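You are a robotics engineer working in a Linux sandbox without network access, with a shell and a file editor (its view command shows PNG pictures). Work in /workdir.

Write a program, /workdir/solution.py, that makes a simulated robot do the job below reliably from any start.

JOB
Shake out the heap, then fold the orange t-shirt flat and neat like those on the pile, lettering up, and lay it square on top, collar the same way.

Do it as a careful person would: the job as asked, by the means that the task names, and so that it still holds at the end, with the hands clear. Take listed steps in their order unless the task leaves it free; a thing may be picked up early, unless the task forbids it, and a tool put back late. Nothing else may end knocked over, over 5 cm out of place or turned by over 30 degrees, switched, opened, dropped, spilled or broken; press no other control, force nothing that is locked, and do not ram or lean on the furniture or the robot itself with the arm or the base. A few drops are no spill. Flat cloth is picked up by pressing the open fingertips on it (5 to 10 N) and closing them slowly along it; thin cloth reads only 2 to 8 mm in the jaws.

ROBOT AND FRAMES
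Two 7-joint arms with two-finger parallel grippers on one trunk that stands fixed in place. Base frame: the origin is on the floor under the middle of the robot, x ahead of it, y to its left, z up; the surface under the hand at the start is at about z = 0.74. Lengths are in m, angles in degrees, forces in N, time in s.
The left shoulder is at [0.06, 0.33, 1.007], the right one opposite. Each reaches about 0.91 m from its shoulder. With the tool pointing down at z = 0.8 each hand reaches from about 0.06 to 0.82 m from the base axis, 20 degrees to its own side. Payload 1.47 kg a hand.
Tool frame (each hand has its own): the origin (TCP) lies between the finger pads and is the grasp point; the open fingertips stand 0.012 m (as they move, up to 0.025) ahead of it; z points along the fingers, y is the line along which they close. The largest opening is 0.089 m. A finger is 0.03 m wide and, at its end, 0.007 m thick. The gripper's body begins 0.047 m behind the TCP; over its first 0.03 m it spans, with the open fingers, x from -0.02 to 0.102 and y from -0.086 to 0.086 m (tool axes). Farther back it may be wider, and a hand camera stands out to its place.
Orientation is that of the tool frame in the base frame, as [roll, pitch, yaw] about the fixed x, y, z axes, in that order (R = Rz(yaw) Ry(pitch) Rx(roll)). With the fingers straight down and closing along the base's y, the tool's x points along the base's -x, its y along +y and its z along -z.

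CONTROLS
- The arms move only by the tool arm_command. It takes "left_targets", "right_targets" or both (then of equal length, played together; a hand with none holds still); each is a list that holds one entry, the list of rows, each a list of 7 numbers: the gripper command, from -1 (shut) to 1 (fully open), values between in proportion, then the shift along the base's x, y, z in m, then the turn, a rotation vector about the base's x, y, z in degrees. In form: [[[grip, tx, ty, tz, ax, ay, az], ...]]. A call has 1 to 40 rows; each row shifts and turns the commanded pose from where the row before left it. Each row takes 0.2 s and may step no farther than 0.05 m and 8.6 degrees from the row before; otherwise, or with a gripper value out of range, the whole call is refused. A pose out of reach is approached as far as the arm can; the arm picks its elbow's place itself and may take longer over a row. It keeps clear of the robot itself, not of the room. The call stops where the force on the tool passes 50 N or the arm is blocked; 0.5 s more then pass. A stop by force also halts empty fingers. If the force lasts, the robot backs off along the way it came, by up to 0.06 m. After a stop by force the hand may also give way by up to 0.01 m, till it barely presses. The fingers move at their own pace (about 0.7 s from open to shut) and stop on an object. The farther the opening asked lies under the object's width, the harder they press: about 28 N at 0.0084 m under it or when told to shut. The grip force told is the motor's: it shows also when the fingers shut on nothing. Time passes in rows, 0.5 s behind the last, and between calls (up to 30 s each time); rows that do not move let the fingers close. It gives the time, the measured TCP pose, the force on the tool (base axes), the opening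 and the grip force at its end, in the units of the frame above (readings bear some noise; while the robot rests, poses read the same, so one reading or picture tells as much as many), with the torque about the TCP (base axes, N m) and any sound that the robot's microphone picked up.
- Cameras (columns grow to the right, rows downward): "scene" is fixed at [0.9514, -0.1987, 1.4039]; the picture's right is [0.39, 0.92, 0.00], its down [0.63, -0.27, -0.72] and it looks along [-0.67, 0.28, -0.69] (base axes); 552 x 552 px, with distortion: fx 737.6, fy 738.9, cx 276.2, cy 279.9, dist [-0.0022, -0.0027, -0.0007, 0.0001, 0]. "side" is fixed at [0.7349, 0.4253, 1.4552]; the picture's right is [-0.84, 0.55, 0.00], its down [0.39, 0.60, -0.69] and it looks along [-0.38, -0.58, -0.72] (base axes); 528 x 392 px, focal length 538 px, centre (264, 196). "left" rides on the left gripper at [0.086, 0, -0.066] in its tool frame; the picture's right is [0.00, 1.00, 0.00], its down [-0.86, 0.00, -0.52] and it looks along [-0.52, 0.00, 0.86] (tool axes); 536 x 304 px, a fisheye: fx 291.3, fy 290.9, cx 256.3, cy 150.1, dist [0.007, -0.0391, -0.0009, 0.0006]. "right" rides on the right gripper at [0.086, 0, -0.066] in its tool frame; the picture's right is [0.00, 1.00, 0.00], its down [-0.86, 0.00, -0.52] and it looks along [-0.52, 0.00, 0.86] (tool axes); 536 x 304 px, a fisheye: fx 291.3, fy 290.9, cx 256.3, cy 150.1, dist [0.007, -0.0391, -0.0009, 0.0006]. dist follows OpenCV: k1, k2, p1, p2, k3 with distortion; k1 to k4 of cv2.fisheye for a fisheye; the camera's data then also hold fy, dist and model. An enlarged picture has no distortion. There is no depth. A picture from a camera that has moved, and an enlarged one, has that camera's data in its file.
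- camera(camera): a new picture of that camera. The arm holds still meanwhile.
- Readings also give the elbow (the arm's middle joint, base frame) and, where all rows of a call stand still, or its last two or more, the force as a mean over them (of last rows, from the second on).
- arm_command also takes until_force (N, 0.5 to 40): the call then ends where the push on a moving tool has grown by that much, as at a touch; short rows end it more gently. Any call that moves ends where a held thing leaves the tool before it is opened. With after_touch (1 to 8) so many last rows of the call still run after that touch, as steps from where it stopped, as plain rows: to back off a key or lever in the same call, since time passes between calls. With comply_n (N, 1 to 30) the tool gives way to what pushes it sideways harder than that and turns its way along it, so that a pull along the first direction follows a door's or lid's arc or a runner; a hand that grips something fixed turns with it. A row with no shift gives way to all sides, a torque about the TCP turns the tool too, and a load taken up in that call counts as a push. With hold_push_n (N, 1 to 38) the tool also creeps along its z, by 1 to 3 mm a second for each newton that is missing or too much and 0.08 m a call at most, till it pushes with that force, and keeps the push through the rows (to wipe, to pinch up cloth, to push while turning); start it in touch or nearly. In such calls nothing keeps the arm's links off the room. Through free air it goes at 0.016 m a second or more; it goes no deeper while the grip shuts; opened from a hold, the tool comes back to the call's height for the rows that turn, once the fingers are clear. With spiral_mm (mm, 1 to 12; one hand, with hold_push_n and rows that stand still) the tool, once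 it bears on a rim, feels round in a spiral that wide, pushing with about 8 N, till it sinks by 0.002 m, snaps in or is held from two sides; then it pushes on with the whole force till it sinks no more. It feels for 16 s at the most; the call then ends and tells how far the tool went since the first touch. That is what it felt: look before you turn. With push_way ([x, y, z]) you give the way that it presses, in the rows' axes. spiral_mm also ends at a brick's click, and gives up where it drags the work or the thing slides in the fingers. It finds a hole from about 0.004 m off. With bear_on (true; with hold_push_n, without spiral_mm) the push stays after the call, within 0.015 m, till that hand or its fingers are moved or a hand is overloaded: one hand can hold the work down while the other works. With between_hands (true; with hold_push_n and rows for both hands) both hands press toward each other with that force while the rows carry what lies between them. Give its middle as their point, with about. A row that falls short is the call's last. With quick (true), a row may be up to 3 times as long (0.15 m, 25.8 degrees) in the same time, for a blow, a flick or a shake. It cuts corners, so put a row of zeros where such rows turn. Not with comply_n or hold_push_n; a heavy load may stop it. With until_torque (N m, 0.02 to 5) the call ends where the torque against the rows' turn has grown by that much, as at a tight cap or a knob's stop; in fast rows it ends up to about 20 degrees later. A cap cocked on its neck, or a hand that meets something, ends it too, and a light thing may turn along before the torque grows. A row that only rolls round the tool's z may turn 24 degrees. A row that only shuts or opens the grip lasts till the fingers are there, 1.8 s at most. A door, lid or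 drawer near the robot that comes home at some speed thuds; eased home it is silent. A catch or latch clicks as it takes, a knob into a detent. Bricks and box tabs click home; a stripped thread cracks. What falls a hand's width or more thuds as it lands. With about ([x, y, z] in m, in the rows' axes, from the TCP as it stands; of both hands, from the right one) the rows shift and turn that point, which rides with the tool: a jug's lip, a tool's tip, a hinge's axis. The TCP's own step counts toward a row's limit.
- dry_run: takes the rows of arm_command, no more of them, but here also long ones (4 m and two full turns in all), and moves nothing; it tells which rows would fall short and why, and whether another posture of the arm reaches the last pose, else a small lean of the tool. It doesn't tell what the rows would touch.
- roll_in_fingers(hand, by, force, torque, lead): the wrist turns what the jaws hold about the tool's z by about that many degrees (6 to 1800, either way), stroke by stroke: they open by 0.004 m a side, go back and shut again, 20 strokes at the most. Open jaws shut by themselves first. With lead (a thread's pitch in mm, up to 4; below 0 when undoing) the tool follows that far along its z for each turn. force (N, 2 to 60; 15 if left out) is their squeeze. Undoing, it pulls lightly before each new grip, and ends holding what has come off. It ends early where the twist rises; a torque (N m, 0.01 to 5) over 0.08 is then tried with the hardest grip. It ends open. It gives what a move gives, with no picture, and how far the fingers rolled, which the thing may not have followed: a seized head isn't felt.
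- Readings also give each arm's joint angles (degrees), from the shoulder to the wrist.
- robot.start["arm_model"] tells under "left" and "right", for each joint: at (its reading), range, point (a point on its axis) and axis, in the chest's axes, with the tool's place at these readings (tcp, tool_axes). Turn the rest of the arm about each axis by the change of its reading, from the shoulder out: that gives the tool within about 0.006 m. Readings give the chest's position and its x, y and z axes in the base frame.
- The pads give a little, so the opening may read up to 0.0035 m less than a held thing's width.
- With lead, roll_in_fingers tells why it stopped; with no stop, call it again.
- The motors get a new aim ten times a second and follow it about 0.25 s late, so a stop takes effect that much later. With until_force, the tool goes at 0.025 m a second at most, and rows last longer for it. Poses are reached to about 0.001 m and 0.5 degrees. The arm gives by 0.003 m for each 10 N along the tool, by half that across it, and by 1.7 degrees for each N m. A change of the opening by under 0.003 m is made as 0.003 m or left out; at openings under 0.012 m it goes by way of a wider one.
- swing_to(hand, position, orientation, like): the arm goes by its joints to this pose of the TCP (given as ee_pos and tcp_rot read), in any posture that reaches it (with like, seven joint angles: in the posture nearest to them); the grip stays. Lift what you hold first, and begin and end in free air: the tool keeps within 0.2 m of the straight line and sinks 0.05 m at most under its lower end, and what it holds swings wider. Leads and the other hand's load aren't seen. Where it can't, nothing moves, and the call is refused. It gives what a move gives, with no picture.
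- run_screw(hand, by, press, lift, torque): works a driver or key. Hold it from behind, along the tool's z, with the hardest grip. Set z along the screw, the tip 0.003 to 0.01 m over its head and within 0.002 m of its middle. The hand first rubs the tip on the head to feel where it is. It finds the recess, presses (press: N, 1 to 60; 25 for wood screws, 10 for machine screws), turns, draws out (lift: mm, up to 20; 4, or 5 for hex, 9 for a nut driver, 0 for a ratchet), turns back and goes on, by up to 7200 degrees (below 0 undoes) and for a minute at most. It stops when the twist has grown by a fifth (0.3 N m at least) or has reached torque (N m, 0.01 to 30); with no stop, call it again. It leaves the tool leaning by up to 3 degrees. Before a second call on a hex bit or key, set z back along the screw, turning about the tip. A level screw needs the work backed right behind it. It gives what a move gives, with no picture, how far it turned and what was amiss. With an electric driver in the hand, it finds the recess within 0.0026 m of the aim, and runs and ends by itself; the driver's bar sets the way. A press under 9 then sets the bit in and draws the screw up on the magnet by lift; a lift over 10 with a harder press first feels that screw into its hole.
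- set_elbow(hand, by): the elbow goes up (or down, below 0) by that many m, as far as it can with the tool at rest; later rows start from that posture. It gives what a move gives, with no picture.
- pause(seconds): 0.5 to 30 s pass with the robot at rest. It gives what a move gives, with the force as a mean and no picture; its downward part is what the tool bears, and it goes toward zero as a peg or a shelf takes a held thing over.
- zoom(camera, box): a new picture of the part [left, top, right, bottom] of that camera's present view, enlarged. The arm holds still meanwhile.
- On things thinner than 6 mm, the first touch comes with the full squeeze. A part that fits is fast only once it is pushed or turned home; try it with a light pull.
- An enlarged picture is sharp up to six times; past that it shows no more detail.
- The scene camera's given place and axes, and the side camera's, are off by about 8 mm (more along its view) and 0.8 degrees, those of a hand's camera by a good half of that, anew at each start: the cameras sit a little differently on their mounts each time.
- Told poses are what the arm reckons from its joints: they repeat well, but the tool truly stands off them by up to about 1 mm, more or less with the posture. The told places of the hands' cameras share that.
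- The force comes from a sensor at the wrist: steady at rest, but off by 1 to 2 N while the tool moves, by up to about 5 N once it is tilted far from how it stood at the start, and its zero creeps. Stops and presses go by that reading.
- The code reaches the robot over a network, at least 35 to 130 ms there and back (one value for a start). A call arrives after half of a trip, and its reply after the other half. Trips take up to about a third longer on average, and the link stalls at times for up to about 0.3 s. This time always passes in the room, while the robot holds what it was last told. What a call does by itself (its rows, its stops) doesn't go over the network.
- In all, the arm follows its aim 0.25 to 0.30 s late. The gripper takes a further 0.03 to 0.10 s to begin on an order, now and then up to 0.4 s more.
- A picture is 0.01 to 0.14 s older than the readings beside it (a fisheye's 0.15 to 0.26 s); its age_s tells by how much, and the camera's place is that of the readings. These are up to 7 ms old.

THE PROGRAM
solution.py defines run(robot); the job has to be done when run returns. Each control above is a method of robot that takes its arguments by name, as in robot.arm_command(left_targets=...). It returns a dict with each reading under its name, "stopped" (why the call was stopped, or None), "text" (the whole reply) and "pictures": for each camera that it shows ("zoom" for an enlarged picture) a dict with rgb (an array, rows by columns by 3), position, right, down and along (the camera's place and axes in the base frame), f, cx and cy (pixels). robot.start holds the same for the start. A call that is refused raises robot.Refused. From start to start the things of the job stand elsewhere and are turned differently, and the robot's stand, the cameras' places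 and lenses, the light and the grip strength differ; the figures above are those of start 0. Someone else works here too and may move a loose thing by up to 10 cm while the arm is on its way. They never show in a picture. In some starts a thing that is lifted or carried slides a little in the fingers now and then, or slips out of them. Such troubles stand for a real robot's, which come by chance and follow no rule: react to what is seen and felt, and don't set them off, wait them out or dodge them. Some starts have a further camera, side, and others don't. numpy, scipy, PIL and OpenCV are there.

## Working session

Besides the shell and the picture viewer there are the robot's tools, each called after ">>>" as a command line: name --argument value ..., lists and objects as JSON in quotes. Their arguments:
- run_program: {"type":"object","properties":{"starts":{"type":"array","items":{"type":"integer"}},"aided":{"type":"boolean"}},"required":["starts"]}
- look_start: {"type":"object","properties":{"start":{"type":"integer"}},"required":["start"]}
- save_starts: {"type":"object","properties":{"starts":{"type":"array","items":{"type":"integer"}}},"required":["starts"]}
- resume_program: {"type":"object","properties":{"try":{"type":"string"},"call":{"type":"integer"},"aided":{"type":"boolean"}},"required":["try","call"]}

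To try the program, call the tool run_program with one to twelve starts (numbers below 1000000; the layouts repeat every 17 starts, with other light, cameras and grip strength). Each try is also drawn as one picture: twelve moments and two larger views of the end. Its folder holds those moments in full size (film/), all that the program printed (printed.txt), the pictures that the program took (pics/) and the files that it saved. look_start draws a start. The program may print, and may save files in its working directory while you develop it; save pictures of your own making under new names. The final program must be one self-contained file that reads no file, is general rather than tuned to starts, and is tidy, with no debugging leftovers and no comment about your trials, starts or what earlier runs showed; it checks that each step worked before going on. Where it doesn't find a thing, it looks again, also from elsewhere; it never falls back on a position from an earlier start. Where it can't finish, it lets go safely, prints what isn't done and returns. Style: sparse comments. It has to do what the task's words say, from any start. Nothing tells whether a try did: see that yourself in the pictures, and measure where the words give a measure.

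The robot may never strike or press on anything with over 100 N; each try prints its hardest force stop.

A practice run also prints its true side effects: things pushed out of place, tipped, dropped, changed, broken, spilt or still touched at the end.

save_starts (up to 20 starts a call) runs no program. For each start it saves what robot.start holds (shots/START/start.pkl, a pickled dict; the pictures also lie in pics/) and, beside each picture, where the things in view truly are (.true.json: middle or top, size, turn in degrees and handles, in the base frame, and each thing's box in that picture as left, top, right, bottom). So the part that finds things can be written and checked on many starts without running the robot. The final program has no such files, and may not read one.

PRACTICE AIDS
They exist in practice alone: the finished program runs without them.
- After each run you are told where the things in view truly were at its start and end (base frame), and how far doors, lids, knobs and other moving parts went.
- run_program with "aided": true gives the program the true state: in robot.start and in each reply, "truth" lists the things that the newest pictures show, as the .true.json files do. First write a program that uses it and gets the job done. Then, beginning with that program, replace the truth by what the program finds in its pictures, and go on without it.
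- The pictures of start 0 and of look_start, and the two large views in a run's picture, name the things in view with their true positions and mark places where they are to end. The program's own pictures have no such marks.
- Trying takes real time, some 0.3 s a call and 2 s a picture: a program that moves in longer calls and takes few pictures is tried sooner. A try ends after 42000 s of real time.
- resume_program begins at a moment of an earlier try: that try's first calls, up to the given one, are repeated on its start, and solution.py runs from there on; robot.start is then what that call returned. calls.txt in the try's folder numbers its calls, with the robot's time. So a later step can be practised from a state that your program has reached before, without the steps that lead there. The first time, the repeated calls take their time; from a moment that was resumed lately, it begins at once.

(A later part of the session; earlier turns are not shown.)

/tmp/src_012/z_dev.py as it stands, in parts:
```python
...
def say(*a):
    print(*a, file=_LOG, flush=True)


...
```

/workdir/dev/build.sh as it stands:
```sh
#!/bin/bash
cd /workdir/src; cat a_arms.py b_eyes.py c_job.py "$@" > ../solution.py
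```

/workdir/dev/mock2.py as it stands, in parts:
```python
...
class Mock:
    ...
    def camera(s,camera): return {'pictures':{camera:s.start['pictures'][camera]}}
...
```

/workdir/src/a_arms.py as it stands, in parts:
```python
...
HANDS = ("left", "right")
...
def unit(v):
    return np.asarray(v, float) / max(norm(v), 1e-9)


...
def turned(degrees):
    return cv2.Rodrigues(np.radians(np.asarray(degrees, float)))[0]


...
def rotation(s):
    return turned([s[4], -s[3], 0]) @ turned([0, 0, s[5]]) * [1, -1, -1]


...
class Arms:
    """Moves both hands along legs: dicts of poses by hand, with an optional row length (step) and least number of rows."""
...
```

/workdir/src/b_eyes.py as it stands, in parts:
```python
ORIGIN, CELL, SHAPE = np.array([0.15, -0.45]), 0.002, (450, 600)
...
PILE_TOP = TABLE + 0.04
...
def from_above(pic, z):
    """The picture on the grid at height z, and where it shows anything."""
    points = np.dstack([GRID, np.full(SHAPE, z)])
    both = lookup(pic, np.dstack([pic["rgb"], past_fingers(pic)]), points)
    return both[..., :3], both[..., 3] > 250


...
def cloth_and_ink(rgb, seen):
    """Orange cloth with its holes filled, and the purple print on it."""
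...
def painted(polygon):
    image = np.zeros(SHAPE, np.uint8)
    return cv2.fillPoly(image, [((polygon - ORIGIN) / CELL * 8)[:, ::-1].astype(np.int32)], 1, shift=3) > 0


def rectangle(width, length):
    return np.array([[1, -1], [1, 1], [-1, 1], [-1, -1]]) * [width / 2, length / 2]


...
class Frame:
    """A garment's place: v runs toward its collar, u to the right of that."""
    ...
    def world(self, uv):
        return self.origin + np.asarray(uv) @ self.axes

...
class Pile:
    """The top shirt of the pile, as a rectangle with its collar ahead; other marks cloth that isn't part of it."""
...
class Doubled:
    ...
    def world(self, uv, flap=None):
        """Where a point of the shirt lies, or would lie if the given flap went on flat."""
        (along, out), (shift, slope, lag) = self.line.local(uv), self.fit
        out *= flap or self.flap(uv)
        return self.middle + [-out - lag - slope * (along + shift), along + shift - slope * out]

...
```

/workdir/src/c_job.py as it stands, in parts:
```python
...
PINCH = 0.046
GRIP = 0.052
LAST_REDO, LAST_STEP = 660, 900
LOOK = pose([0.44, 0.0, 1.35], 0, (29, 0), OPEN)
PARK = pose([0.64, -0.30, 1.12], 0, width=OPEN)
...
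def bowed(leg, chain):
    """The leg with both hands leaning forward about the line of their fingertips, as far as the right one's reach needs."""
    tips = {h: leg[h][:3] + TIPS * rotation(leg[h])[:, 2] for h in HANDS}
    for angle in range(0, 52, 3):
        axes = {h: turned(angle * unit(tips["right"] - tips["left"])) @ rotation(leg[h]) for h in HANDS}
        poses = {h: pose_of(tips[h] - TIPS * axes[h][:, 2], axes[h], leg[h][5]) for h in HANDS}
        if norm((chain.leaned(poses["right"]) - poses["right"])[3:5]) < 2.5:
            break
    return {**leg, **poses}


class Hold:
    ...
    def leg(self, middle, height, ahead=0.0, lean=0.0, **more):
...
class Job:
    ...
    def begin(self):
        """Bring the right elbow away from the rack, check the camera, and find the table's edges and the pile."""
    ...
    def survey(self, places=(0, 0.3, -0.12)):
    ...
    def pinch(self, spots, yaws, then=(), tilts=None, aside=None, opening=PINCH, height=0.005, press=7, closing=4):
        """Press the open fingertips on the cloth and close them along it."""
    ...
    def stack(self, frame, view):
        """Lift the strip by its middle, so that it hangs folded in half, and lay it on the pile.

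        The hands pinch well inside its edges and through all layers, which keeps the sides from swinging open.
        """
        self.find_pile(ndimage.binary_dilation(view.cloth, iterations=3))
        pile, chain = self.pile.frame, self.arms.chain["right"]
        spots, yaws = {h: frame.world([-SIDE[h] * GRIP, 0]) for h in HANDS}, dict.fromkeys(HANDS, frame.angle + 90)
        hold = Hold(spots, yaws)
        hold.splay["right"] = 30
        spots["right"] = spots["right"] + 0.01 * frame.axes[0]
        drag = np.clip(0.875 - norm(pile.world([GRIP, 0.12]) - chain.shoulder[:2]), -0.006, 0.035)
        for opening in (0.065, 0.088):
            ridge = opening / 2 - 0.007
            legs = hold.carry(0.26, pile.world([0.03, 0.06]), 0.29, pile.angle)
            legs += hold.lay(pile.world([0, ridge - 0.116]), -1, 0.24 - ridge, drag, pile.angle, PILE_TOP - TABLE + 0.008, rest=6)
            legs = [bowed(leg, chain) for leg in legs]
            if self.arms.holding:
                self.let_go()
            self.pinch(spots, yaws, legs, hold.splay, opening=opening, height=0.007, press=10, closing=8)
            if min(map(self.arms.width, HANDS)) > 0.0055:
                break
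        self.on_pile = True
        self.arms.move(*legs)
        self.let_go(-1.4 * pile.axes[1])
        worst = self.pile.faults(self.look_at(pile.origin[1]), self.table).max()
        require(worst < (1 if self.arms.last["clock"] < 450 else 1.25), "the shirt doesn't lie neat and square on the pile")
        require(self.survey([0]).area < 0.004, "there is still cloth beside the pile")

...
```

```bash
cd /workdir; for n in 0 1 2 4 5; do echo "=== $n"; grep -E '^> (pick_up|spread|fold_side|stack)|done|TROUBLE' /tmp/m$n.txt | cut -c1-130; done; grep -B14 -A3 'ELBOW' /tmp/m0.txt | cut -c1-200; sed -n '/^> stack/,$p' /tmp/m2.txt | cut -c1-200; for n in $(seq 0 16); do echo $n $(grep -oE 'gap -?[0-9.]+' /tmp/m$n.txt | sort -k2 -n | head -2) $(grep -oE 'room -?[0-9.]+' /tmp/m$n.txt | sort -k2 -n | head -3); done
```

```text
=== 0
> pick_up ('View', 0.029, 253)
> pick_up ('View', 0.121, 632) -154.471 right
> spread [[0.469, 0.11], [0.642, -0.224]] [0.722, -0.073] True
> fold_side [[0.42, 0.205], [0.454, -0.211]] [0.0, 0.0] -1.0
> fold_side [[0.441, 0.205], [0.466, -0.206]] [0.0, 0.0] -1.0
> stack ('Frame', [0.557, 0.004], -87.08) ('View', 0.093, 650)
done True
=== 1
> pick_up ('View', 0.029, 274)
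> pick_up ('View', 0.113, 290) -159.33 left
> spread [[0.741, 0.254], [0.448, -0.012]] [0.621, -0.051] True
> fold_side [[0.42, 0.215], [0.453, -0.201]] [0.0, 0.0] -1.0
> fold_side [[0.441, 0.215], [0.466, -0.196]] [0.0, 0.0] -1.0
> stack ('Frame', [0.557, 0.013], -87.095) ('View', 0.093, 648)
done True
=== 2
> pick_up ('View', 0.029, 270)
> pick_up ('View', 0.124, 0) -149.722 left
> spread [[0.741, 0.254], [0.448, -0.012]] [0.621, -0.051] False
> fold_side [[0.47, 0.209], [0.503, -0.207]] [0.0, 0.0] -1.0
> fold_side [[0.651, 0.22], [0.665, -0.193]] [0.0, 0.0] 1.0
> stack ('Frame', [0.557, 0.007], -87.095) ('View', 0.093, 648)
done True
=== 4
> pick_up ('View', 0.029, 263)
> pick_up ('View', 0.121, 632) -154.471 right
> spread [[0.741, 0.254], [0.448, -0.012]] [0.621, -0.051] True
> fold_side [[0.42, 0.189], [0.454, -0.227]] [-0.0, 0.0] -1.0
> fold_side [[0.441, 0.189], [0.466, -0.222]] [0.0, 0.0] -1.0
> stack ('Frame', [0.557, -0.012], -87.102) ('View', 0.093, 650)
done True
=== 5
> pick_up ('View', 0.029, 253)
> pick_up ('View', 0.113, 290) -159.33 left
> spread [[0.469, 0.11], [0.642, -0.224]] [0.722, -0.073] True
> fold_side [[0.42, 0.193], [0.454, -0.225]] [0.0, 0.0] -1.0
> fold_side [[0.441, 0.193], [0.466, -0.22]] [0.0, 0.0] -1.0
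> stack ('Frame', [0.557, -0.01], -87.091) ('View', 0.094, 650)
done True
    l p=[0.469, 0.11, 0.768] w=0.0040 f=[0, 0, 0] q=[25, 19, 3, 130, -2, 31, 147] room 0.064
    r p=[0.642, -0.224, 0.768] w=0.0040 f=[0, 0, 0] q=[61, 72, -75, 93, 72, 74, 36] room 0.108 gap 0.143
[60 t=99.1] arm_command 7 {} 
    l p=[0.55, 0.196, 1.246] w=0.0040 f=[0, 0, 0] q=[16, 12, -2, 56, 0, 105, 105] room 0.042
    r p=[0.55, -0.188, 1.246] w=0.0040 f=[0, 0, 0] q=[60, 39, -102, 51, 53, 120, 82] room 0.028 gap 0.273
[61 t=99.9] arm_command 1 {} 
    l p=[0.55, 0.214, 1.246] w=0.0040 f=[0, 0, 0] q=[15, 13, -2, 55, 1, 106, 103] room 0.039
    r p=[0.55, -0.206, 1.246] w=0.0040 f=[0, 0, 0] q=[58, 39, -101, 51, 52, 121, 80] room 0.026 gap 0.301
[62 t=106.1] arm_command 28 {} 
    l p=[0.38, 0.207, 0.78] w=0.0040 f=[0, 0, 0] q=[20, -1, 1, 155, 0, 26, 111] room 0.048
    r p=[0.38, -0.198, 0.78] w=0.0040 f=[0, 0, 0] q=[116, 71, -91, 147, 79, 75, 60] room 0.016 gap 0.245
[63 t=107.9] arm_command 6 {} 
    l p=[0.34, 0.207, 0.89] w=0.0500 f=[0, 0, 0] q=[22, -27, 2, 156, 1, 51, 113] room 0.067
    r p=[0.34, -0.198, 0.89] w=0.0500 f=[0, 0, 0] q=[128, 72, -115, 149, 60, 87, 66] room 0.009 gap 0.255
    ! ELBOW row 4 [-0.07 -0.13  1.22] [-0.07 -0.08  1.11] [ 127.   72. -107.  152.   67.   82.   64.]
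[64 t=109.9] arm_command 7 {} 
    l p=[0.44, 0.0, 1.35] w=0.0890 f=[0, 0, 0] q=[41, 6, 14, 55, -25, 98, 46] room 0.038
    r p=[0.64, -0.3, 1.12] w=0.0890 f=[0, 0, 0] q=[38, 39, -68, 55, 37, 104, -15] room 0.040 gap 0.177
> stack ('Frame', [0.557, 0.007], -87.095) ('View', 0.093, 648)
> find_pile array
[70 t=119.3] arm_command 4 {} 
    l p=[0.44, 0.416, 1.35] w=0.0890 f=[0, 0, 0] q=[44, -30, -32, 82, -21, 93, 5] room 0.120
    r p=[0.64, -0.3, 1.12] w=0.0890 f=[0, 0, 0] q=[39, 41, -73, 55, 41, 106, -16] room 0.039 gap 0.566
[71 t=120.8] swing_to 0 {'hand': 'left'} 
    l p=[0.44, 0.416, 1.35] w=0.0890 f=[0, 0, 0] q=[22, -25, -23, 83, -9, 91, -4] room 0.122
    r p=[0.64, -0.3, 1.12] w=0.0890 f=[0, 0, 0] q=[39, 41, -73, 55, 41, 106, -16] room 0.039 gap 0.546
[72 t=120.8] zoom left []
  = Pile {'frame': ('Frame', [0.511, 0.416], -20.659), 'width': 0.227, 'length': 0.228, 'whole': np.False_, 'corners': [[0.353, 0.345], [0.582, 0.259], [0.668, 0.487], [0.439, 0.573]]}
[73 t=121.6] arm_command 1 {} 
    l p=[0.44, 0.416, 1.35] w=0.0890 f=[0, 0, 0] q=[22, -25, -23, 83, -9, 91, -4] room 0.122
    r p=[0.64, -0.3, 1.12] w=0.0890 f=[0, 0, 0] q=[39, 41, -73, 55, 41, 106, -16] room 0.039 gap 0.546
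[74 t=121.6] zoom left []
  = Pile {'frame': ('Frame', [0.511, 0.416], -20.659), 'width': 0.227, 'length': 0.228, 'whole': np.False_, 'corners': [[0.353, 0.345], [0.582, 0.259], [0.668, 0.487], [0.439, 0.573]]}
> pinch {'left': [0.609, 0.01], 'right': [0.495, 0.004]} {'left': 2.905, 'right': 2.905}
[75 t=124.0] arm_command 9 {} 
    l p=[0.609, 0.01, 0.767] w=0.0650 f=[0, 0, 0] q=[32, 46, -2, 84, 2, 50, 32] room 0.121
    r p=[0.496, 0.004, 0.77] w=0.0650 f=[0, 0, 0] q=[109, 61, -64, 122, 80, 25, -8] room 0.042 gap 0.061
[76 t=126.6] arm_command 10 {'hold_push_n': 10} 
    l p=[0.609, 0.01, 0.767] w=0.0040 f=[0, 0, 0] q=[32, 46, -2, 84, 2, 50, 32] room 0.121
    r p=[0.496, 0.004, 0.77] w=0.0040 f=[0, 0, 0] q=[109, 61, -64, 122, 80, 25, -8] room 0.042 gap 0.061
[77 t=132.0] arm_command 24 {} 
    l p=[0.444, 0.496, 0.828] w=0.0040 f=[0, 0, 0] q=[11, 4, -35, 138, 4, 38, 43] room 0.085
    r p=[0.403, 0.387, 0.83] w=0.0040 f=[0, 0, 0] q=[89, 68, -49, 61, 65, 43, -34] room 0.056 gap 0.077
    ! left row 10 fast joint [  3.   4.  -2.   2.  39. -13. -32.]
[78 t=133.8] arm_command 6 {} 
    l p=[0.392, 0.516, 0.938] w=0.0500 f=[0, 0, 0] q=[7, -18, -34, 137, -12, 59, 50] room 0.122
    r p=[0.351, 0.407, 0.94] w=0.0500 f=[0, 0, 0] q=[95, 61, -55, 58, 58, 52, -24] room 0.048 gap 0.077
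[79 t=135.4] arm_command 5 {} 
    l p=[0.392, 0.516, 0.938] w=0.0500 f=[0, 0, 0] q=[7, -18, -34, 137, -12, 59, 50] room 0.122
    r p=[0.64, -0.05, 1.12] w=0.0890 f=[0, 0, 0] q=[58, 45, -72, 52, 47, 95, 8] room 0.031 gap 0.456
[80 t=136.8] arm_command 4 {} 
    l p=[0.44, 0.416, 1.35] w=0.0890 f=[0, 0, 0] q=[28, -26, -26, 83, -12, 91, -1] room 0.122
    r p=[0.64, -0.3, 1.12] w=0.0890 f=[0, 0, 0] q=[39, 41, -73, 55, 41, 106, -16] room 0.039 gap 0.554
[81 t=136.8] zoom left []
[82 t=138.2] arm_command 4 {} 
    l p=[0.44, 0.0, 1.35] w=0.0890 f=[0, 0, 0] q=[40, 6, 14, 55, -25, 98, 46] room 0.038
    r p=[0.64, -0.3, 1.12] w=0.0890 f=[0, 0, 0] q=[39, 41, -73, 55, 41, 106, -16] room 0.039 gap 0.176
[83 t=138.2] zoom left []
done True
cpu 8.225330114364624
0 gap 0.074 gap 0.074 room 0.009 room 0.012 room 0.013
1 gap 0.074 gap 0.074 room -0.008 room 0.007 room 0.009
2 gap 0.061 gap 0.061 room -0.009 room 0.007 room 0.025
3 gap 0.074 gap 0.074 room -0.012 room 0.016 room 0.016
4 gap 0.074 gap 0.074 room -0.014 room 0.009 room 0.014
5 gap 0.074 gap 0.074 room -0.007 room 0.009 room 0.011
6 gap 0.071 gap 0.071 room 0.011 room 0.011 room 0.017
7 gap 0.055 gap 0.055 room 0.000 room 0.025 room 0.026
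8 gap 0.063 gap 0.063 room 0.009 room 0.017 room 0.019
9 gap 0.067 gap 0.067 room 0.009 room 0.019 room 0.019
10 gap 0.074 gap 0.074 room -0.017 room 0.006 room 0.020
11 gap 0.057 gap 0.057 room -0.000 room 0.023 room 0.025
12 gap 0.054 gap 0.054 room -0.009 room 0.009 room 0.012
13 gap 0.061 gap 0.061 room -0.014 room 0.007 room 0.009
14 gap 0.065 gap 0.065 room 0.009 room 0.011 room 0.025
15 gap 0.074 gap 0.074 room -0.012 room 0.010 room 0.025
16 gap 0.060 gap 0.060 room -0.009 room 0.009 room 0.015
```

```bash
cd /workdir; cat > src/v_ghost.py <<'E'


def ghost(robot):
    job = Job(robot)
    job.begin()
    pic = None
    stands = Pile.stands

    def told(self, pic):
        rgb, seen = from_above(pic, PILE_TOP - 0.008)
        own = painted(self.frame.world(rectangle(0.18, 0.2)))
        say("  = stands", stands(self, pic), (own & seen).sum() / own.sum(), cloth_and_ink(rgb, seen)[0][own & seen].mean())
        return stands(self, pic)
    Pile.stands = told
    job.survey()
    stance = Job.stance
    Job.stance = lambda *a: stance(*a) + [0, 0, 0.14, 0, 0, 0, 0]
    Arms.width = lambda self, h: 0.007
    move = Arms.move

    def m(self, *legs, **o):
        if "hold_push_n" in o:
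            move(self, legs[1], guard=False)
        elif len(legs) > 6:
            move(self, *legs[:-3], **o)
            self.robot.camera(camera="scene")
            move(self, *legs[-3:], **o)
        else:
            move(self, *legs, **o)
    Arms.move = m

    def stop(onward):
        robot.camera(camera="scene")
        raise Enough
    job.let_go = stop
    job.stack(Frame([0.545, job.centre], -90 + 3), type("V", (), {"cloth": np.zeros(SHAPE, bool)}))


_run = ghost
E
dev/build.sh z_dev.py v_ghost.py
```

```text
(no output)
```

>>> run_program --starts '[0,1,2,3,4,5,7,10,11,12,13,15]' --aided true

```text
start 0: the program ran to its end; ended at 35 s after 21 calls; force stops 0; side effects: none; picture: runs/013_start0/film.png
truly, at the start (base frame, m): orange t-shirt middle [0.559, 0.04, 0.775], its own corners (two of the hem, then the upper outer ends) [[0.64, 0.036, 0.742], [0.564, 0.017, 0.741], [0.542, 0.138, 0.741], [0.62, -0.033, 0.743]], the middle of its top edge [0.468, 0.093, 0.741], 17% lying open; folded orange t-shirt middle [0.516, 0.367, 0.771], turned -92.0 degrees; folded orange t-shirt middle [0.522, 0.367, 0.75], turned -93.0 degrees
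truly, at the end (base frame, m): orange t-shirt middle [0.559, 0.04, 0.775], its own corners (two of the hem, then the upper outer ends) [[0.64, 0.036, 0.742], [0.564, 0.017, 0.741], [0.542, 0.138, 0.741], [0.62, -0.033, 0.743]], the middle of its top edge [0.468, 0.093, 0.741], 17% lying open; folded orange t-shirt middle [0.516, 0.367, 0.771], turned -92.0 degrees; folded orange t-shirt middle [0.522, 0.367, 0.75], turned -93.0 degrees

start 1: the program ran to its end; ended at 42 s after 22 calls; force stops 0; side effects: none; picture: runs/013_start1/film.png
truly, at the start (base frame, m): orange t-shirt middle [0.559, 0.04, 0.775], its own corners (two of the hem, then the upper outer ends) [[0.64, 0.035, 0.742], [0.564, 0.017, 0.741], [0.542, 0.138, 0.741], [0.62, -0.033, 0.743]], the middle of its top edge [0.468, 0.093, 0.741], 17% lying open; folded orange t-shirt middle [0.512, 0.411, 0.771], turned -84.0 degrees; folded orange t-shirt middle [0.522, 0.418, 0.75], turned -85.0 degrees
truly, at the end (base frame, m): orange t-shirt middle [0.559, 0.04, 0.775], its own corners (two of the hem, then the upper outer ends) [[0.64, 0.035, 0.742], [0.564, 0.017, 0.741], [0.542, 0.138, 0.741], [0.62, -0.033, 0.743]], the middle of its top edge [0.468, 0.093, 0.741], 17% lying open; folded orange t-shirt middle [0.512, 0.411, 0.771], turned -84.0 degrees; folded orange t-shirt middle [0.522, 0.418, 0.75], turned -85.0 degrees

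start 2: the program ran to its end; ended at 32 s after 19 calls; force stops 0; side effects: none; picture: runs/013_start2/film.png
truly, at the start (base frame, m): orange t-shirt middle [0.559, 0.04, 0.775], its own corners (two of the hem, then the upper outer ends) [[0.64, 0.035, 0.742], [0.564, 0.017, 0.741], [0.542, 0.138, 0.741], [0.62, -0.033, 0.743]], the middle of its top edge [0.468, 0.093, 0.741], 17% lying open
truly, at the end (base frame, m): orange t-shirt middle [0.559, 0.04, 0.775], its own corners (two of the hem, then the upper outer ends) [[0.64, 0.035, 0.742], [0.564, 0.017, 0.741], [0.542, 0.138, 0.741], [0.62, -0.033, 0.743]], the middle of its top edge [0.468, 0.093, 0.741], 17% lying open; folded orange t-shirt middle [0.517, 0.414, 0.771], turned -107.0 degrees; folded orange t-shirt middle [0.523, 0.411, 0.75], turned -108.0 degrees

start 3: the program ran to its end; ended at 33 s after 20 calls; force stops 0; side effects: none; picture: runs/013_start3/film.png
truly, at the start (base frame, m): orange t-shirt middle [0.559, 0.04, 0.775], its own corners (two of the hem, then the upper outer ends) [[0.64, 0.035, 0.742], [0.564, 0.017, 0.741], [0.542, 0.138, 0.741], [0.62, -0.033, 0.743]], the middle of its top edge [0.468, 0.093, 0.741], 17% lying open; folded orange t-shirt middle [0.522, 0.354, 0.771], turned -85.0 degrees; folded orange t-shirt middle [0.532, 0.36, 0.75], turned -87.0 degrees
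truly, at the end (base frame, m): orange t-shirt middle [0.559, 0.04, 0.775], its own corners (two of the hem, then the upper outer ends) [[0.64, 0.035, 0.742], [0.564, 0.017, 0.741], [0.542, 0.138, 0.741], [0.62, -0.033, 0.743]], the middle of its top edge [0.468, 0.093, 0.741], 17% lying open; folded orange t-shirt middle [0.522, 0.354, 0.771], turned -85.0 degrees; folded orange t-shirt middle [0.532, 0.36, 0.75], turned -87.0 degrees

start 4: the program ran to its end; ended at 36 s after 20 calls; force stops 0; side effects: none; picture: runs/013_start4/film.png
truly, at the start (base frame, m): orange t-shirt middle [0.559, 0.04, 0.775], its own corners (two of the hem, then the upper outer ends) [[0.64, 0.035, 0.742], [0.564, 0.017, 0.741], [0.542, 0.138, 0.741], [0.62, -0.033, 0.743]], the middle of its top edge [0.468, 0.093, 0.741], 17% lying open; folded orange t-shirt middle [0.494, 0.378, 0.771], turned -68.0 degrees; folded orange t-shirt middle [0.501, 0.383, 0.75], turned -69.0 degrees
truly, at the end (base frame, m): orange t-shirt middle [0.559, 0.04, 0.775], its own corners (two of the hem, then the upper outer ends) [[0.64, 0.035, 0.742], [0.564, 0.017, 0.741], [0.542, 0.138, 0.741], [0.62, -0.033, 0.743]], the middle of its top edge [0.468, 0.093, 0.741], 17% lying open; folded orange t-shirt middle [0.494, 0.378, 0.771], turned -68.0 degrees; folded orange t-shirt middle [0.501, 0.383, 0.75], turned -69.0 degrees

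start 5: the program ran to its end; ended at 39 s after 20 calls; force stops 0; side effects: none; picture: runs/013_start5/film.png
truly, at the start (base frame, m): orange t-shirt middle [0.559, 0.04, 0.775], its own corners (two of the hem, then the upper outer ends) [[0.64, 0.036, 0.742], [0.564, 0.017, 0.741], [0.542, 0.138, 0.741], [0.62, -0.033, 0.743]], the middle of its top edge [0.468, 0.093, 0.741], 17% lying open; folded orange t-shirt middle [0.504, 0.374, 0.771], turned -71.0 degrees; folded orange t-shirt middle [0.511, 0.382, 0.75], turned -73.0 degrees
truly, at the end (base frame, m): orange t-shirt middle [0.559, 0.04, 0.775], its own corners (two of the hem, then the upper outer ends) [[0.64, 0.036, 0.742], [0.564, 0.017, 0.741], [0.542, 0.138, 0.741], [0.62, -0.033, 0.743]], the middle of its top edge [0.468, 0.093, 0.741], 17% lying open; folded orange t-shirt middle [0.504, 0.374, 0.771], turned -71.0 degrees; folded orange t-shirt middle [0.511, 0.382, 0.75], turned -73.0 degrees

start 7: the program ran to its end; ended at 31 s after 19 calls; force stops 0; side effects: none; picture: runs/013_start7/film.png
truly, at the start (base frame, m): orange t-shirt middle [0.527, 0.01, 0.775], its own corners (two of the hem, then the upper outer ends) [[0.446, 0.015, 0.742], [0.522, 0.033, 0.741], [0.544, -0.088, 0.741], [0.466, 0.083, 0.743]], the middle of its top edge [0.618, -0.043, 0.741], 17% lying open; folded orange t-shirt middle [0.437, 0.335, 0.771], turned -89.0 degrees; folded orange t-shirt middle [0.443, 0.337, 0.75], turned -90.0 degrees
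truly, at the end (base frame, m): orange t-shirt middle [0.527, 0.01, 0.775], its own corners (two of the hem, then the upper outer ends) [[0.446, 0.015, 0.742], [0.522, 0.033, 0.741], [0.544, -0.088, 0.741], [0.466, 0.083, 0.743]], the middle of its top edge [0.618, -0.043, 0.741], 17% lying open; folded orange t-shirt middle [0.437, 0.335, 0.771], turned -89.0 degrees; folded orange t-shirt middle [0.443, 0.337, 0.75], turned -90.0 degrees

start 10: the program ran to its end; ended at 34 s after 19 calls; force stops 0; side effects: none; picture: runs/013_start10/film.png
truly, at the start (base frame, m): orange t-shirt middle [0.559, 0.04, 0.775], its own corners (two of the hem, then the upper outer ends) [[0.64, 0.035, 0.742], [0.564, 0.017, 0.741], [0.542, 0.138, 0.741], [0.62, -0.033, 0.743]], the middle of its top edge [0.468, 0.093, 0.741], 17% lying open; folded orange t-shirt middle [0.53, 0.368, 0.771], turned -96.0 degrees; folded orange t-shirt middle [0.536, 0.364, 0.75], turned -97.0 degrees
truly, at the end (base frame, m): orange t-shirt middle [0.559, 0.04, 0.775], its own corners (two of the hem, then the upper outer ends) [[0.64, 0.035, 0.742], [0.564, 0.017, 0.741], [0.542, 0.138, 0.741], [0.62, -0.033, 0.743]], the middle of its top edge [0.468, 0.093, 0.741], 17% lying open; folded orange t-shirt middle [0.53, 0.368, 0.771], turned -96.0 degrees; folded orange t-shirt middle [0.536, 0.364, 0.75], turned -97.0 degrees

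start 11: the program ran to its end; ended at 31 s after 19 calls; force stops 0; side effects: none; picture: runs/013_start11/film.png
truly, at the start (base frame, m): orange t-shirt middle [0.527, 0.01, 0.775], its own corners (two of the hem, then the upper outer ends) [[0.446, 0.015, 0.742], [0.522, 0.033, 0.741], [0.544, -0.088, 0.741], [0.466, 0.083, 0.743]], the middle of its top edge [0.618, -0.043, 0.741], 17% lying open; folded orange t-shirt middle [0.435, 0.34, 0.771], turned -78.0 degrees; folded orange t-shirt middle [0.443, 0.349, 0.75], turned -79.0 degrees
truly, at the end (base frame, m): orange t-shirt middle [0.527, 0.01, 0.775], its own corners (two of the hem, then the upper outer ends) [[0.446, 0.015, 0.742], [0.522, 0.033, 0.741], [0.544, -0.088, 0.741], [0.466, 0.083, 0.743]], the middle of its top edge [0.618, -0.043, 0.741], 17% lying open; folded orange t-shirt middle [0.435, 0.34, 0.771], turned -78.0 degrees; folded orange t-shirt middle [0.443, 0.349, 0.75], turned -79.0 degrees

start 12: the program ran to its end; ended at 33 s after 19 calls; force stops 0; side effects: none; picture: runs/013_start12/film.png
truly, at the start (base frame, m): orange t-shirt middle [0.559, 0.04, 0.775], its own corners (two of the hem, then the upper outer ends) [[0.64, 0.035, 0.742], [0.564, 0.017, 0.741], [0.542, 0.138, 0.741], [0.62, -0.033, 0.743]], the middle of its top edge [0.468, 0.093, 0.741], 17% lying open; folded orange t-shirt middle [0.456, 0.394, 0.771], turned -95.0 degrees; folded orange t-shirt middle [0.462, 0.391, 0.75], turned -96.0 degrees
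truly, at the end (base frame, m): orange t-shirt middle [0.559, 0.04, 0.775], its own corners (two of the hem, then the upper outer ends) [[0.64, 0.035, 0.742], [0.564, 0.017, 0.741], [0.542, 0.138, 0.741], [0.62, -0.033, 0.743]], the middle of its top edge [0.468, 0.093, 0.741], 17% lying open; folded orange t-shirt middle [0.456, 0.394, 0.771], turned -95.0 degrees; folded orange t-shirt middle [0.462, 0.391, 0.75], turned -96.0 degrees

start 13: the program ran to its end; ended at 34 s after 20 calls; force stops 0; side effects: none; picture: runs/013_start13/film.png
truly, at the start (base frame, m): orange t-shirt middle [0.558, 0.062, 0.777], its own corners (two of the hem, then the upper outer ends) [[0.546, 0.13, 0.742], [0.576, 0.085, 0.742], [0.568, -0.048, 0.741], [0.495, 0.076, 0.745]], the middle of its top edge [0.551, 0.028, 0.798], 17% lying open; folded orange t-shirt middle [0.473, 0.382, 0.771], turned -88.0 degrees; folded orange t-shirt middle [0.481, 0.385, 0.75], turned -89.0 degrees
truly, at the end (base frame, m): orange t-shirt middle [0.558, 0.062, 0.777], its own corners (two of the hem, then the upper outer ends) [[0.546, 0.13, 0.742], [0.576, 0.085, 0.742], [0.568, -0.048, 0.741], [0.495, 0.076, 0.745]], the middle of its top edge [0.551, 0.028, 0.798], 17% lying open; folded orange t-shirt middle [0.473, 0.382, 0.771], turned -88.0 degrees; folded orange t-shirt middle [0.481, 0.385, 0.75], turned -89.0 degrees

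start 15: the program ran to its end; ended at 37 s after 21 calls; force stops 0; side effects: none; picture: runs/013_start15/film.png
truly, at the start (base frame, m): orange t-shirt middle [0.559, 0.04, 0.775], its own corners (two of the hem, then the upper outer ends) [[0.64, 0.036, 0.742], [0.564, 0.017, 0.741], [0.542, 0.138, 0.741], [0.62, -0.033, 0.743]], the middle of its top edge [0.468, 0.093, 0.741], 17% lying open; folded orange t-shirt middle [0.449, 0.393, 0.771], turned -82.0 degrees; folded orange t-shirt middle [0.458, 0.401, 0.75], turned -84.0 degrees
truly, at the end (base frame, m): orange t-shirt middle [0.559, 0.04, 0.775], its own corners (two of the hem, then the upper outer ends) [[0.64, 0.036, 0.742], [0.564, 0.017, 0.741], [0.542, 0.138, 0.741], [0.62, -0.033, 0.743]], the middle of its top edge [0.468, 0.093, 0.741], 17% lying open; folded orange t-shirt middle [0.449, 0.393, 0.771], turned -82.0 degrees; folded orange t-shirt middle [0.458, 0.401, 0.75], turned -84.0 degrees
```

```bash
cd /workdir; for n in 0 1 2 3 4 5 7 10 11 12 13 15; do echo "== $n $(grep stands runs/013_start$n/log.txt)"; sed -n '/^> pinch/,$p' runs/013_start$n/log.txt | grep -vE 'camera|^> pinch' | tail -n +4 | cut -c1-140 | grep -vE 'TIME UP'; done 2>&1 | head -170
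```

```text
== 0   = stands True 1.0 0.9973887498639974
[16 t=25.9] arm_command 8 {} 
    l p=[0.596, -0.003, 0.906] w=0.0648 f=[0.1, 0.1, 0.2] q=[-10, 61, 76, 74, -58, 86, 62] room 0.097
    r p=[0.484, -0.01, 0.91] w=0.0648 f=[-0.5, 0.3, 0.3] q=[124, 62, -92, 127, 68, 46, -4] room 0.019 gap 0.073
[17 t=28.1] arm_command 8 {} 
    l p=[0.596, -0.002, 0.906] w=0.0000 f=[0.3, 0.2, 0.0] q=[-11, 60, 76, 76, -58, 85, 63] room 0.101
    r p=[0.484, -0.011, 0.91] w=0.0000 f=[-0.2, -0.1, 0.3] q=[125, 62, -92, 127, 68, 45, -4] room 0.019 gap 0.073
[18 t=32.3] arm_command 17 {} 
    l p=[0.633, 0.417, 1.046] w=0.0000 f=[-0.7, -0.6, 0.2] q=[-100, 45, 101, 123, -75, 34, 132] room 0.073
    r p=[0.637, 0.299, 1.05] w=0.0000 f=[-0.4, 0.0, 0.4] q=[74, 66, -64, 50, 69, 35, -81] room 0.023 gap 0.080
[20 t=34.6] arm_command 7 {} 
    l p=[0.426, 0.416, 0.828] w=0.0000 f=[0.2, 0.1, -0.1] q=[-107, 47, 95, 142, -57, 60, 118] room 0.106
    r p=[0.425, 0.301, 0.83] w=0.0000 f=[0.0, -0.2, 0.4] q=[89, 57, -50, 80, 78, 52, -75] room 0.106 gap 0.076
== 1   = stands True 1.0 0.9971723762914627
[16 t=26.9] swing_to 0 {'hand': 'right'} 
    l p=[0.596, 0.011, 0.992] w=0.0889 f=[-0.2, 0.0, 0.0] q=[-9, 58, 83, 66, -58, 97, 60] room 0.073
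    r p=[0.64, -0.3, 1.12] w=0.0889 f=[0.2, -0.3, -0.2] q=[39, 54, -97, 53, 63, 116, -22] room 0.033 gap 0.176
[17 t=30.2] arm_command 7 {} 
    l p=[0.597, 0.011, 0.907] w=0.0649 f=[0.0, 0.2, 0.2] q=[-14, 63, 80, 77, -61, 87, 63] room 0.105
    r p=[0.483, 0.004, 0.91] w=0.0649 f=[0.6, -0.8, -0.4] q=[59, 6, -18, 128, -39, 28, 71] room -0.049 gap 0.075
[18 t=33.8] arm_command 8 {} 
    l p=[0.597, 0.011, 0.907] w=0.0000 f=[0.0, 0.0, 0.2] q=[-13, 63, 80, 76, -61, 88, 63] room 0.104
    r p=[0.483, 0.004, 0.91] w=0.0000 f=[0.5, -0.7, -0.5] q=[59, 6, -18, 129, -39, 27, 71] room -0.049 gap 0.074
[19 t=38.4] arm_command 19 {} 
    l p=[0.6, 0.474, 1.044] w=0.0000 f=[-1.7, 0.0, 2.2] q=[-110, 54, 105, 130, -92, 37, 144] room 0.080
    r p=[0.617, 0.359, 1.048] w=0.0000 f=[0.5, -1.3, -0.4] q=[58, 63, -16, 52, -1, -9, -53] room -0.003 gap 0.089
[21 t=41.4] arm_command 7 {} 
    l p=[0.414, 0.451, 0.828] w=0.0000 f=[-0.3, 0.1, 0.2] q=[-112, 53, 96, 142, -62, 65, 123] room 0.107
    r p=[0.427, 0.336, 0.83] w=0.0000 f=[0.5, -0.3, -0.4] q=[51, 53, 10, 70, 20, 36, -55] room 0.078 gap 0.076
== 2   = stands True 1.0 0.9983718658417453
[15 t=24.6] arm_command 8 {} 
    l p=[0.596, 0.006, 0.907] w=0.0000 f=[0.2, -0.1, -0.1] q=[37, 34, -9, 80, 5, 66, 31] room 0.114
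    r p=[0.484, -0.002, 0.91] w=0.0000 f=[0.5, -0.4, 0.0] q=[124, 63, -91, 126, 68, 46, -3] room 0.017 gap 0.049
[16 t=28.6] arm_command 16 {} 
    l p=[0.641, 0.43, 1.043] w=0.0000 f=[0.2, -0.6, 0.3] q=[27, -2, -38, 124, 61, 22, 14] room 0.035
    r p=[0.611, 0.318, 1.048] w=0.0000 f=[0.5, -0.2, 0.0] q=[82, 74, -78, 51, 55, 33, -50] room 0.026 gap 0.077
[18 t=31.6] arm_command 7 {} 
    l p=[0.443, 0.488, 0.828] w=0.0000 f=[0.3, 0.1, 0.2] q=[25, 4, -48, 139, 5, 38, 48] room 0.085
    r p=[0.412, 0.376, 0.831] w=0.0000 f=[-0.1, -0.1, -0.2] q=[91, 69, -54, 62, 75, 47, -44] room 0.061 gap 0.077
== 3   = stands True 1.0 0.9947089947089947
[15 t=23.6] arm_command 8 {} 
    l p=[0.597, -0.012, 0.907] w=0.0650 f=[0.0, 0.5, 0.2] q=[-9, 64, 79, 73, -62, 88, 64] room 0.092
    r p=[0.484, -0.018, 0.91] w=0.0650 f=[0.0, -0.1, 0.1] q=[125, 62, -92, 128, 68, 45, -5] room 0.019 gap 0.074
[16 t=25.9] arm_command 8 {} 
    l p=[0.597, -0.012, 0.907] w=0.0000 f=[-0.2, -0.2, -0.1] q=[-9, 64, 79, 72, -62, 89, 64] room 0.091
    r p=[0.483, -0.018, 0.91] w=0.0000 f=[0.4, -0.2, -0.3] q=[125, 62, -92, 128, 69, 45, -5] room 0.020 gap 0.075
[17 t=30.2] arm_command 18 {} 
    l p=[0.626, 0.416, 1.045] w=0.0000 f=[0.3, 0.8, 0.5] q=[-101, 49, 104, 126, -86, 39, 144] room 0.086
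    r p=[0.638, 0.3, 1.049] w=0.0000 f=[0.8, 0.4, -0.1] q=[74, 65, -62, 50, 71, 35, -89] room 0.022 gap 0.077
[19 t=32.4] arm_command 7 {} 
    l p=[0.423, 0.402, 0.829] w=0.0000 f=[0.0, 0.0, 0.0] q=[-105, 52, 96, 143, -61, 64, 128] room 0.104
    r p=[0.432, 0.286, 0.831] w=0.0000 f=[0.2, 0.5, 0.3] q=[88, 56, -50, 81, 79, 54, -82] room 0.103 gap 0.077
== 4   = stands True 1.0 0.9989075813851868
[15 t=24.5] arm_command 9 {} 
    l p=[0.597, -0.019, 0.908] w=0.0647 f=[-0.2, 0.3, 0.2] q=[51, 40, -27, 74, 18, 70, 26] room 0.097
    r p=[0.484, -0.024, 0.91] w=0.0647 f=[0.1, 0.5, -0.1] q=[125, 62, -93, 129, 70, 45, -6] room 0.019 gap 0.035
[16 t=29.0] arm_command 8 {} 
    l p=[0.597, -0.019, 0.907] w=0.0000 f=[-0.2, 0.2, 0.0] q=[51, 40, -27, 74, 18, 70, 26] room 0.097
    r p=[0.484, -0.024, 0.91] w=0.0000 f=[0.1, 0.4, -0.1] q=[125, 62, -92, 129, 70, 44, -6] room 0.019 gap 0.037
[17 t=33.7] arm_command 20 {} 
    l p=[0.564, 0.464, 1.044] w=0.0000 f=[-0.9, -0.2, -0.3] q=[22, -19, -38, 138, -74, 15, 161] room 0.016
    r p=[0.611, 0.356, 1.048] w=0.0000 f=[2.0, 1.0, -0.6] q=[69, 65, -42, 45, 100, 19, -138] room 0.008 gap 0.083
[19 t=35.9] arm_command 7 {} 
    l p=[0.389, 0.391, 0.828] w=0.0000 f=[-0.2, 0.3, -0.2] q=[45, -20, -58, 154, -27, 40, 122] room 0.071
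    r p=[0.434, 0.283, 0.831] w=0.0000 f=[1.2, 0.2, 0.1] q=[80, 58, -46, 72, 75, 65, -95] room 0.091 gap 0.078
== 5   = stands True 1.0 0.9831228222996515
[15 t=26.9] arm_command 8 {} 
    l p=[0.596, -0.019, 0.907] w=0.0647 f=[-0.3, -0.1, -0.4] q=[-6, 58, 70, 72, -53, 83, 61] room 0.091
    r p=[0.484, -0.024, 0.91] w=0.0647 f=[0.6, 0.2, 0.9] q=[125, 62, -93, 129, 70, 45, -6] room 0.019 gap 0.072
[16 t=30.6] arm_command 8 {} 
    l p=[0.597, -0.02, 0.907] w=0.0000 f=[0.1, 0.3, 0.1] q=[-6, 58, 70, 72, -53, 83, 62] room 0.089
    r p=[0.484, -0.024, 0.911] w=0.0000 f=[0.6, 0.4, 1.1] q=[125, 63, -93, 129, 70, 45, -6] room 0.018 gap 0.074
[17 t=35.3] arm_command 20 {} 
    l p=[0.579, 0.451, 1.044] w=0.0000 f=[-0.3, -0.4, 0.5] q=[-132, 25, 121, 135, -80, 23, 160] room 0.038
    r p=[0.62, 0.341, 1.048] w=0.0000 f=[1.7, -0.1, 0.2] q=[71, 65, -50, 47, 88, 26, -120] room 0.014 gap 0.081
[19 t=38.5] arm_command 7 {} 
    l p=[0.402, 0.39, 0.828] w=0.0000 f=[0.1, 0.0, -0.1] q=[-117, 32, 104, 150, -44, 48, 131] room 0.084
    r p=[0.439, 0.28, 0.831] w=0.0000 f=[1.1, -0.6, -0.9] q=[81, 58, -48, 74, 77, 64, -93] room 0.096 gap 0.077
== 7   = stands True 0.8558372320748558 0.9969488939740656
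[15 t=24.8] arm_command 8 {} 
    l p=[0.596, -0.045, 0.907] w=0.0000 f=[0.0, -0.5, -0.2] q=[35, 40, -1, 70, 0, 70, 38] room 0.083
    r p=[0.484, -0.051, 0.91] w=0.0000 f=[0.0, 0.2, -0.3] q=[126, 61, -94, 132, 70, 44, -10] room 0.023 gap 0.060
[16 t=29.0] arm_command 17 {} 
    l p=[0.586, 0.389, 1.052] w=0.0000 f=[-0.2, -0.7, -0.4] q=[16, -6, -22, 116, 0, 48, 84] room 0.116
    r p=[0.588, 0.271, 1.055] w=0.0000 f=[0.2, 0.4, -0.2] q=[73, 57, -61, 51, 67, 60, -72] room 0.027 gap 0.081
[18 t=31.4] arm_command 7 {} 
    l p=[0.346, 0.387, 0.828] w=0.0000 f=[0.2, -0.6, -0.5] q=[11, -22, -25, 163, -15, 38, 90] room 0.045
    r p=[0.346, 0.271, 0.83] w=0.0000 f=[0.1, 0.4, -0.3] q=[105, 48, -53, 99, 82, 44, -80] room 0.076 gap 0.077
== 10   = stands True 1.0 0.9993472584856397
[15 t=27.1] arm_command 8 {} 
    l p=[0.596, -0.007, 0.907] w=0.0000 f=[0.2, -0.2, 0.1] q=[32, 35, 0, 78, 0, 67, 35] room 0.108
    r p=[0.483, -0.014, 0.91] w=0.0000 f=[0.2, -0.1, 0.1] q=[125, 62, -92, 128, 69, 45, -5] room 0.020 gap 0.057
[16 t=31.1] arm_command 16 {} 
    l p=[0.648, 0.41, 1.046] w=0.0000 f=[0.3, -0.1, 0.0] q=[17, -2, -24, 125, 28, 14, 56] room 0.011
    r p=[0.643, 0.293, 1.05] w=0.0000 f=[0.1, -0.2, 0.0] q=[75, 67, -66, 49, 65, 35, -74] room 0.022 gap 0.080
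[18 t=33.4] arm_command 7 {} 
    l p=[0.441, 0.426, 0.829] w=0.0000 f=[0.0, 0.2, 0.3] q=[12, -1, -26, 144, -1, 37, 72] room 0.082
    r p=[0.432, 0.31, 0.83] w=0.0000 f=[0.7, 0.1, 0.1] q=[90, 60, -51, 77, 79, 50, -70] room 0.106 gap 0.077
== 11   = stands True 0.8379403794037941 0.9963777490297542
[15 t=23.7] arm_command 8 {} 
    l p=[0.597, -0.053, 0.906] w=0.0000 f=[0.5, -0.7, 0.1] q=[35, 42, 0, 67, 0, 71, 39] room 0.075
    r p=[0.484, -0.059, 0.909] w=0.0000 f=[-0.2, -0.2, -0.2] q=[126, 61, -94, 134, 71, 44, -11] room 0.023 gap 0.064
[16 t=28.3] arm_command 19 {} 
    l p=[0.568, 0.416, 1.049] w=0.0000 f=[0.6, -0.7, -0.2] q=[12, -16, -20, 132, -14, 30, 104] room 0.061
    r p=[0.594, 0.301, 1.053] w=0.0000 f=[0.5, -0.1, -0.1] q=[73, 59, -59, 50, 73, 51, -90] room 0.025 gap 0.080
[18 t=30.5] arm_command 7 {} 
    l p=[0.337, 0.369, 0.828] w=0.0000 f=[-0.1, 0.0, 0.1] q=[12, -25, -23, 165, -15, 39, 105] room 0.039
    r p=[0.361, 0.254, 0.83] w=0.0000 f=[0.7, -0.5, -0.1] q=[98, 47, -51, 98, 79, 52, -92] room 0.074 gap 0.078
== 12   = stands True 0.9653486856398001 0.9942612805221109
[15 t=25.3] arm_command 8 {} 
    l p=[0.597, 0.004, 0.907] w=0.0000 f=[-0.2, -0.5, 0.3] q=[36, 34, -7, 80, 4, 66, 32] room 0.114
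    r p=[0.484, -0.002, 0.91] w=0.0000 f=[0.4, -0.1, -0.3] q=[124, 63, -91, 126, 68, 45, -3] room 0.018 gap 0.047
[16 t=29.4] arm_command 17 {} 
    l p=[0.596, 0.442, 1.046] w=0.0000 f=[-0.7, -0.4, 0.7] q=[26, -13, -38, 133, 8, 17, 69] room 0.020
    r p=[0.593, 0.324, 1.051] w=0.0000 f=[0.5, -0.9, -0.8] q=[80, 65, -66, 51, 64, 38, -72] room 0.028 gap 0.081
[18 t=32.4] arm_command 7 {} 
    l p=[0.367, 0.451, 0.828] w=0.0000 f=[0.0, 0.0, 0.2] q=[12, -15, -35, 156, -14, 38, 77] room 0.067
    r p=[0.363, 0.335, 0.83] w=0.0000 f=[0.3, -0.8, 0.0] q=[98, 58, -52, 81, 79, 48, -67] room 0.083 gap 0.077
== 13   = stands True 0.9820963541666666 0.986520826428019
[15 t=23.6] arm_command 8 {} 
    l p=[0.596, 0.003, 0.908] w=0.0648 f=[-0.5, -0.2, 0.4] q=[-9, 52, 65, 78, -47, 79, 59] room 0.107
    r p=[0.483, -0.002, 0.911] w=0.0648 f=[0.3, -0.1, -0.1] q=[124, 63, -91, 126, 68, 45, -2] room 0.018 gap 0.072
[16 t=27.2] arm_command 8 {} 
    l p=[0.597, 0.004, 0.907] w=0.0000 f=[0.3, 0.0, 0.1] q=[-8, 53, 65, 77, -47, 79, 58] room 0.104
    r p=[0.483, -0.002, 0.91] w=0.0000 f=[0.3, -0.3, -0.6] q=[124, 62, -91, 126, 68, 46, -2] room 0.018 gap 0.073
[17 t=31.5] arm_command 18 {} 
    l p=[0.594, 0.443, 1.046] w=0.0000 f=[0.0, 0.3, 0.4] q=[-125, 27, 113, 133, -47, 17, 114] room 0.022
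    r p=[0.602, 0.326, 1.05] w=0.0000 f=[0.6, -0.6, -0.8] q=[78, 66, -66, 50, 68, 37, -79] room 0.023 gap 0.078
[19 t=34.4] arm_command 7 {} 
    l p=[0.38, 0.439, 0.828] w=0.0000 f=[0.2, 0.2, 0.3] q=[-130, 30, 108, 152, -41, 46, 103] room 0.078
    r p=[0.382, 0.322, 0.83] w=0.0000 f=[0.4, -0.6, -0.9] q=[95, 58, -51, 81, 79, 50, -73] room 0.099 gap 0.078
== 15   = stands True 0.953999350579067 0.9996596324029953
[16 t=26.1] arm_command 8 {} 
    l p=[0.596, 0.001, 0.906] w=0.0648 f=[0.0, 0.0, 0.1] q=[-4, 47, 55, 78, -39, 75, 55] room 0.107
    r p=[0.484, -0.005, 0.91] w=0.0648 f=[-0.2, 0.1, 0.2] q=[125, 63, -92, 127, 68, 45, -3] room 0.018 gap 0.073
[17 t=29.8] arm_command 8 {} 
    l p=[0.596, 0.001, 0.907] w=0.0000 f=[-0.1, 0.0, 0.1] q=[-4, 47, 55, 78, -39, 75, 55] room 0.107
    r p=[0.484, -0.005, 0.91] w=0.0000 f=[0.1, 0.5, -0.1] q=[124, 63, -92, 126, 68, 46, -3] room 0.018 gap 0.072
[18 t=34.1] arm_command 18 {} 
    l p=[0.562, 0.461, 1.046] w=0.0000 f=[0.0, -0.3, -0.3] q=[-48, -19, 34, 138, 47, 17, 48] room 0.020
    r p=[0.579, 0.346, 1.049] w=0.0000 f=[-0.5, 0.4, 0.0] q=[78, 64, -62, 50, 69, 37, -84] room 0.022 gap 0.077
[20 t=37.3] arm_command 7 {} 
    l p=[0.35, 0.436, 0.828] w=0.0000 f=[-0.1, -0.2, 0.3] q=[-59, -22, 42, 159, 23, 40, 61] room 0.057
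    r p=[0.364, 0.319, 0.831] w=0.0000 f=[-0.4, 0.1, 0.0] q=[96, 56, -50, 83, 79, 52, -79] room 0.098 gap 0.078
```

```bash
cd /workdir; python3 - <<'E'
def sub(f,a,b,n=1):
    s=open(f).read(); assert s.count(a)==1,(f,a,s.count(a)); open(f,'w').write(s.replace(a,b))
C='src/c_job.py'
sub(C,'''        axes = {h: turned(angle * unit(tips["right"] - tips["left"])) @ rotation(leg[h]) for h in HANDS}
''','''        axes = {h: turned(min(angle, BOW[h]) * unit(tips["right"] - tips["left"])) @ rotation(leg[h]) for h in HANDS}
''')
sub(C,'for angle in range(0, 52, 3):','for angle in range(0, BOW["right"] + 1, 3):')
sub(C,'GRIP = 0.052\n','GRIP = 0.052\nBOW = {"left": 33, "right": 51}\n')
sub(C,'self.pinch(spots, yaws, legs, hold.splay, opening','self.pinch(spots, yaws, tilts=hold.splay, opening')
E
dev/build.sh z_dev.py y_mock.py; for n in $(seq 0 16); do ONLY=1 OMP_NUM_THREADS=1 python3 dev/mock2.py $n > /tmp/o$n.txt 2>&1; echo "== $n $(sed -n '/^> pinch/,$p' /tmp/o$n.txt | grep -c swing) $(grep '^    !' /tmp/o$n.txt)"; done; dev/build.sh z_dev.py v_ghost.py
```

```text
== 0 0 
== 1 0 
== 2 0 
== 3 0 
== 4 1 
== 5 1 
== 6 0 
== 7 0 
== 8 0 
== 9 0 
== 10 0 
== 11 1 
== 12 0 
== 13 1 
== 14 1 
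== 15 0 
== 16 0 
```

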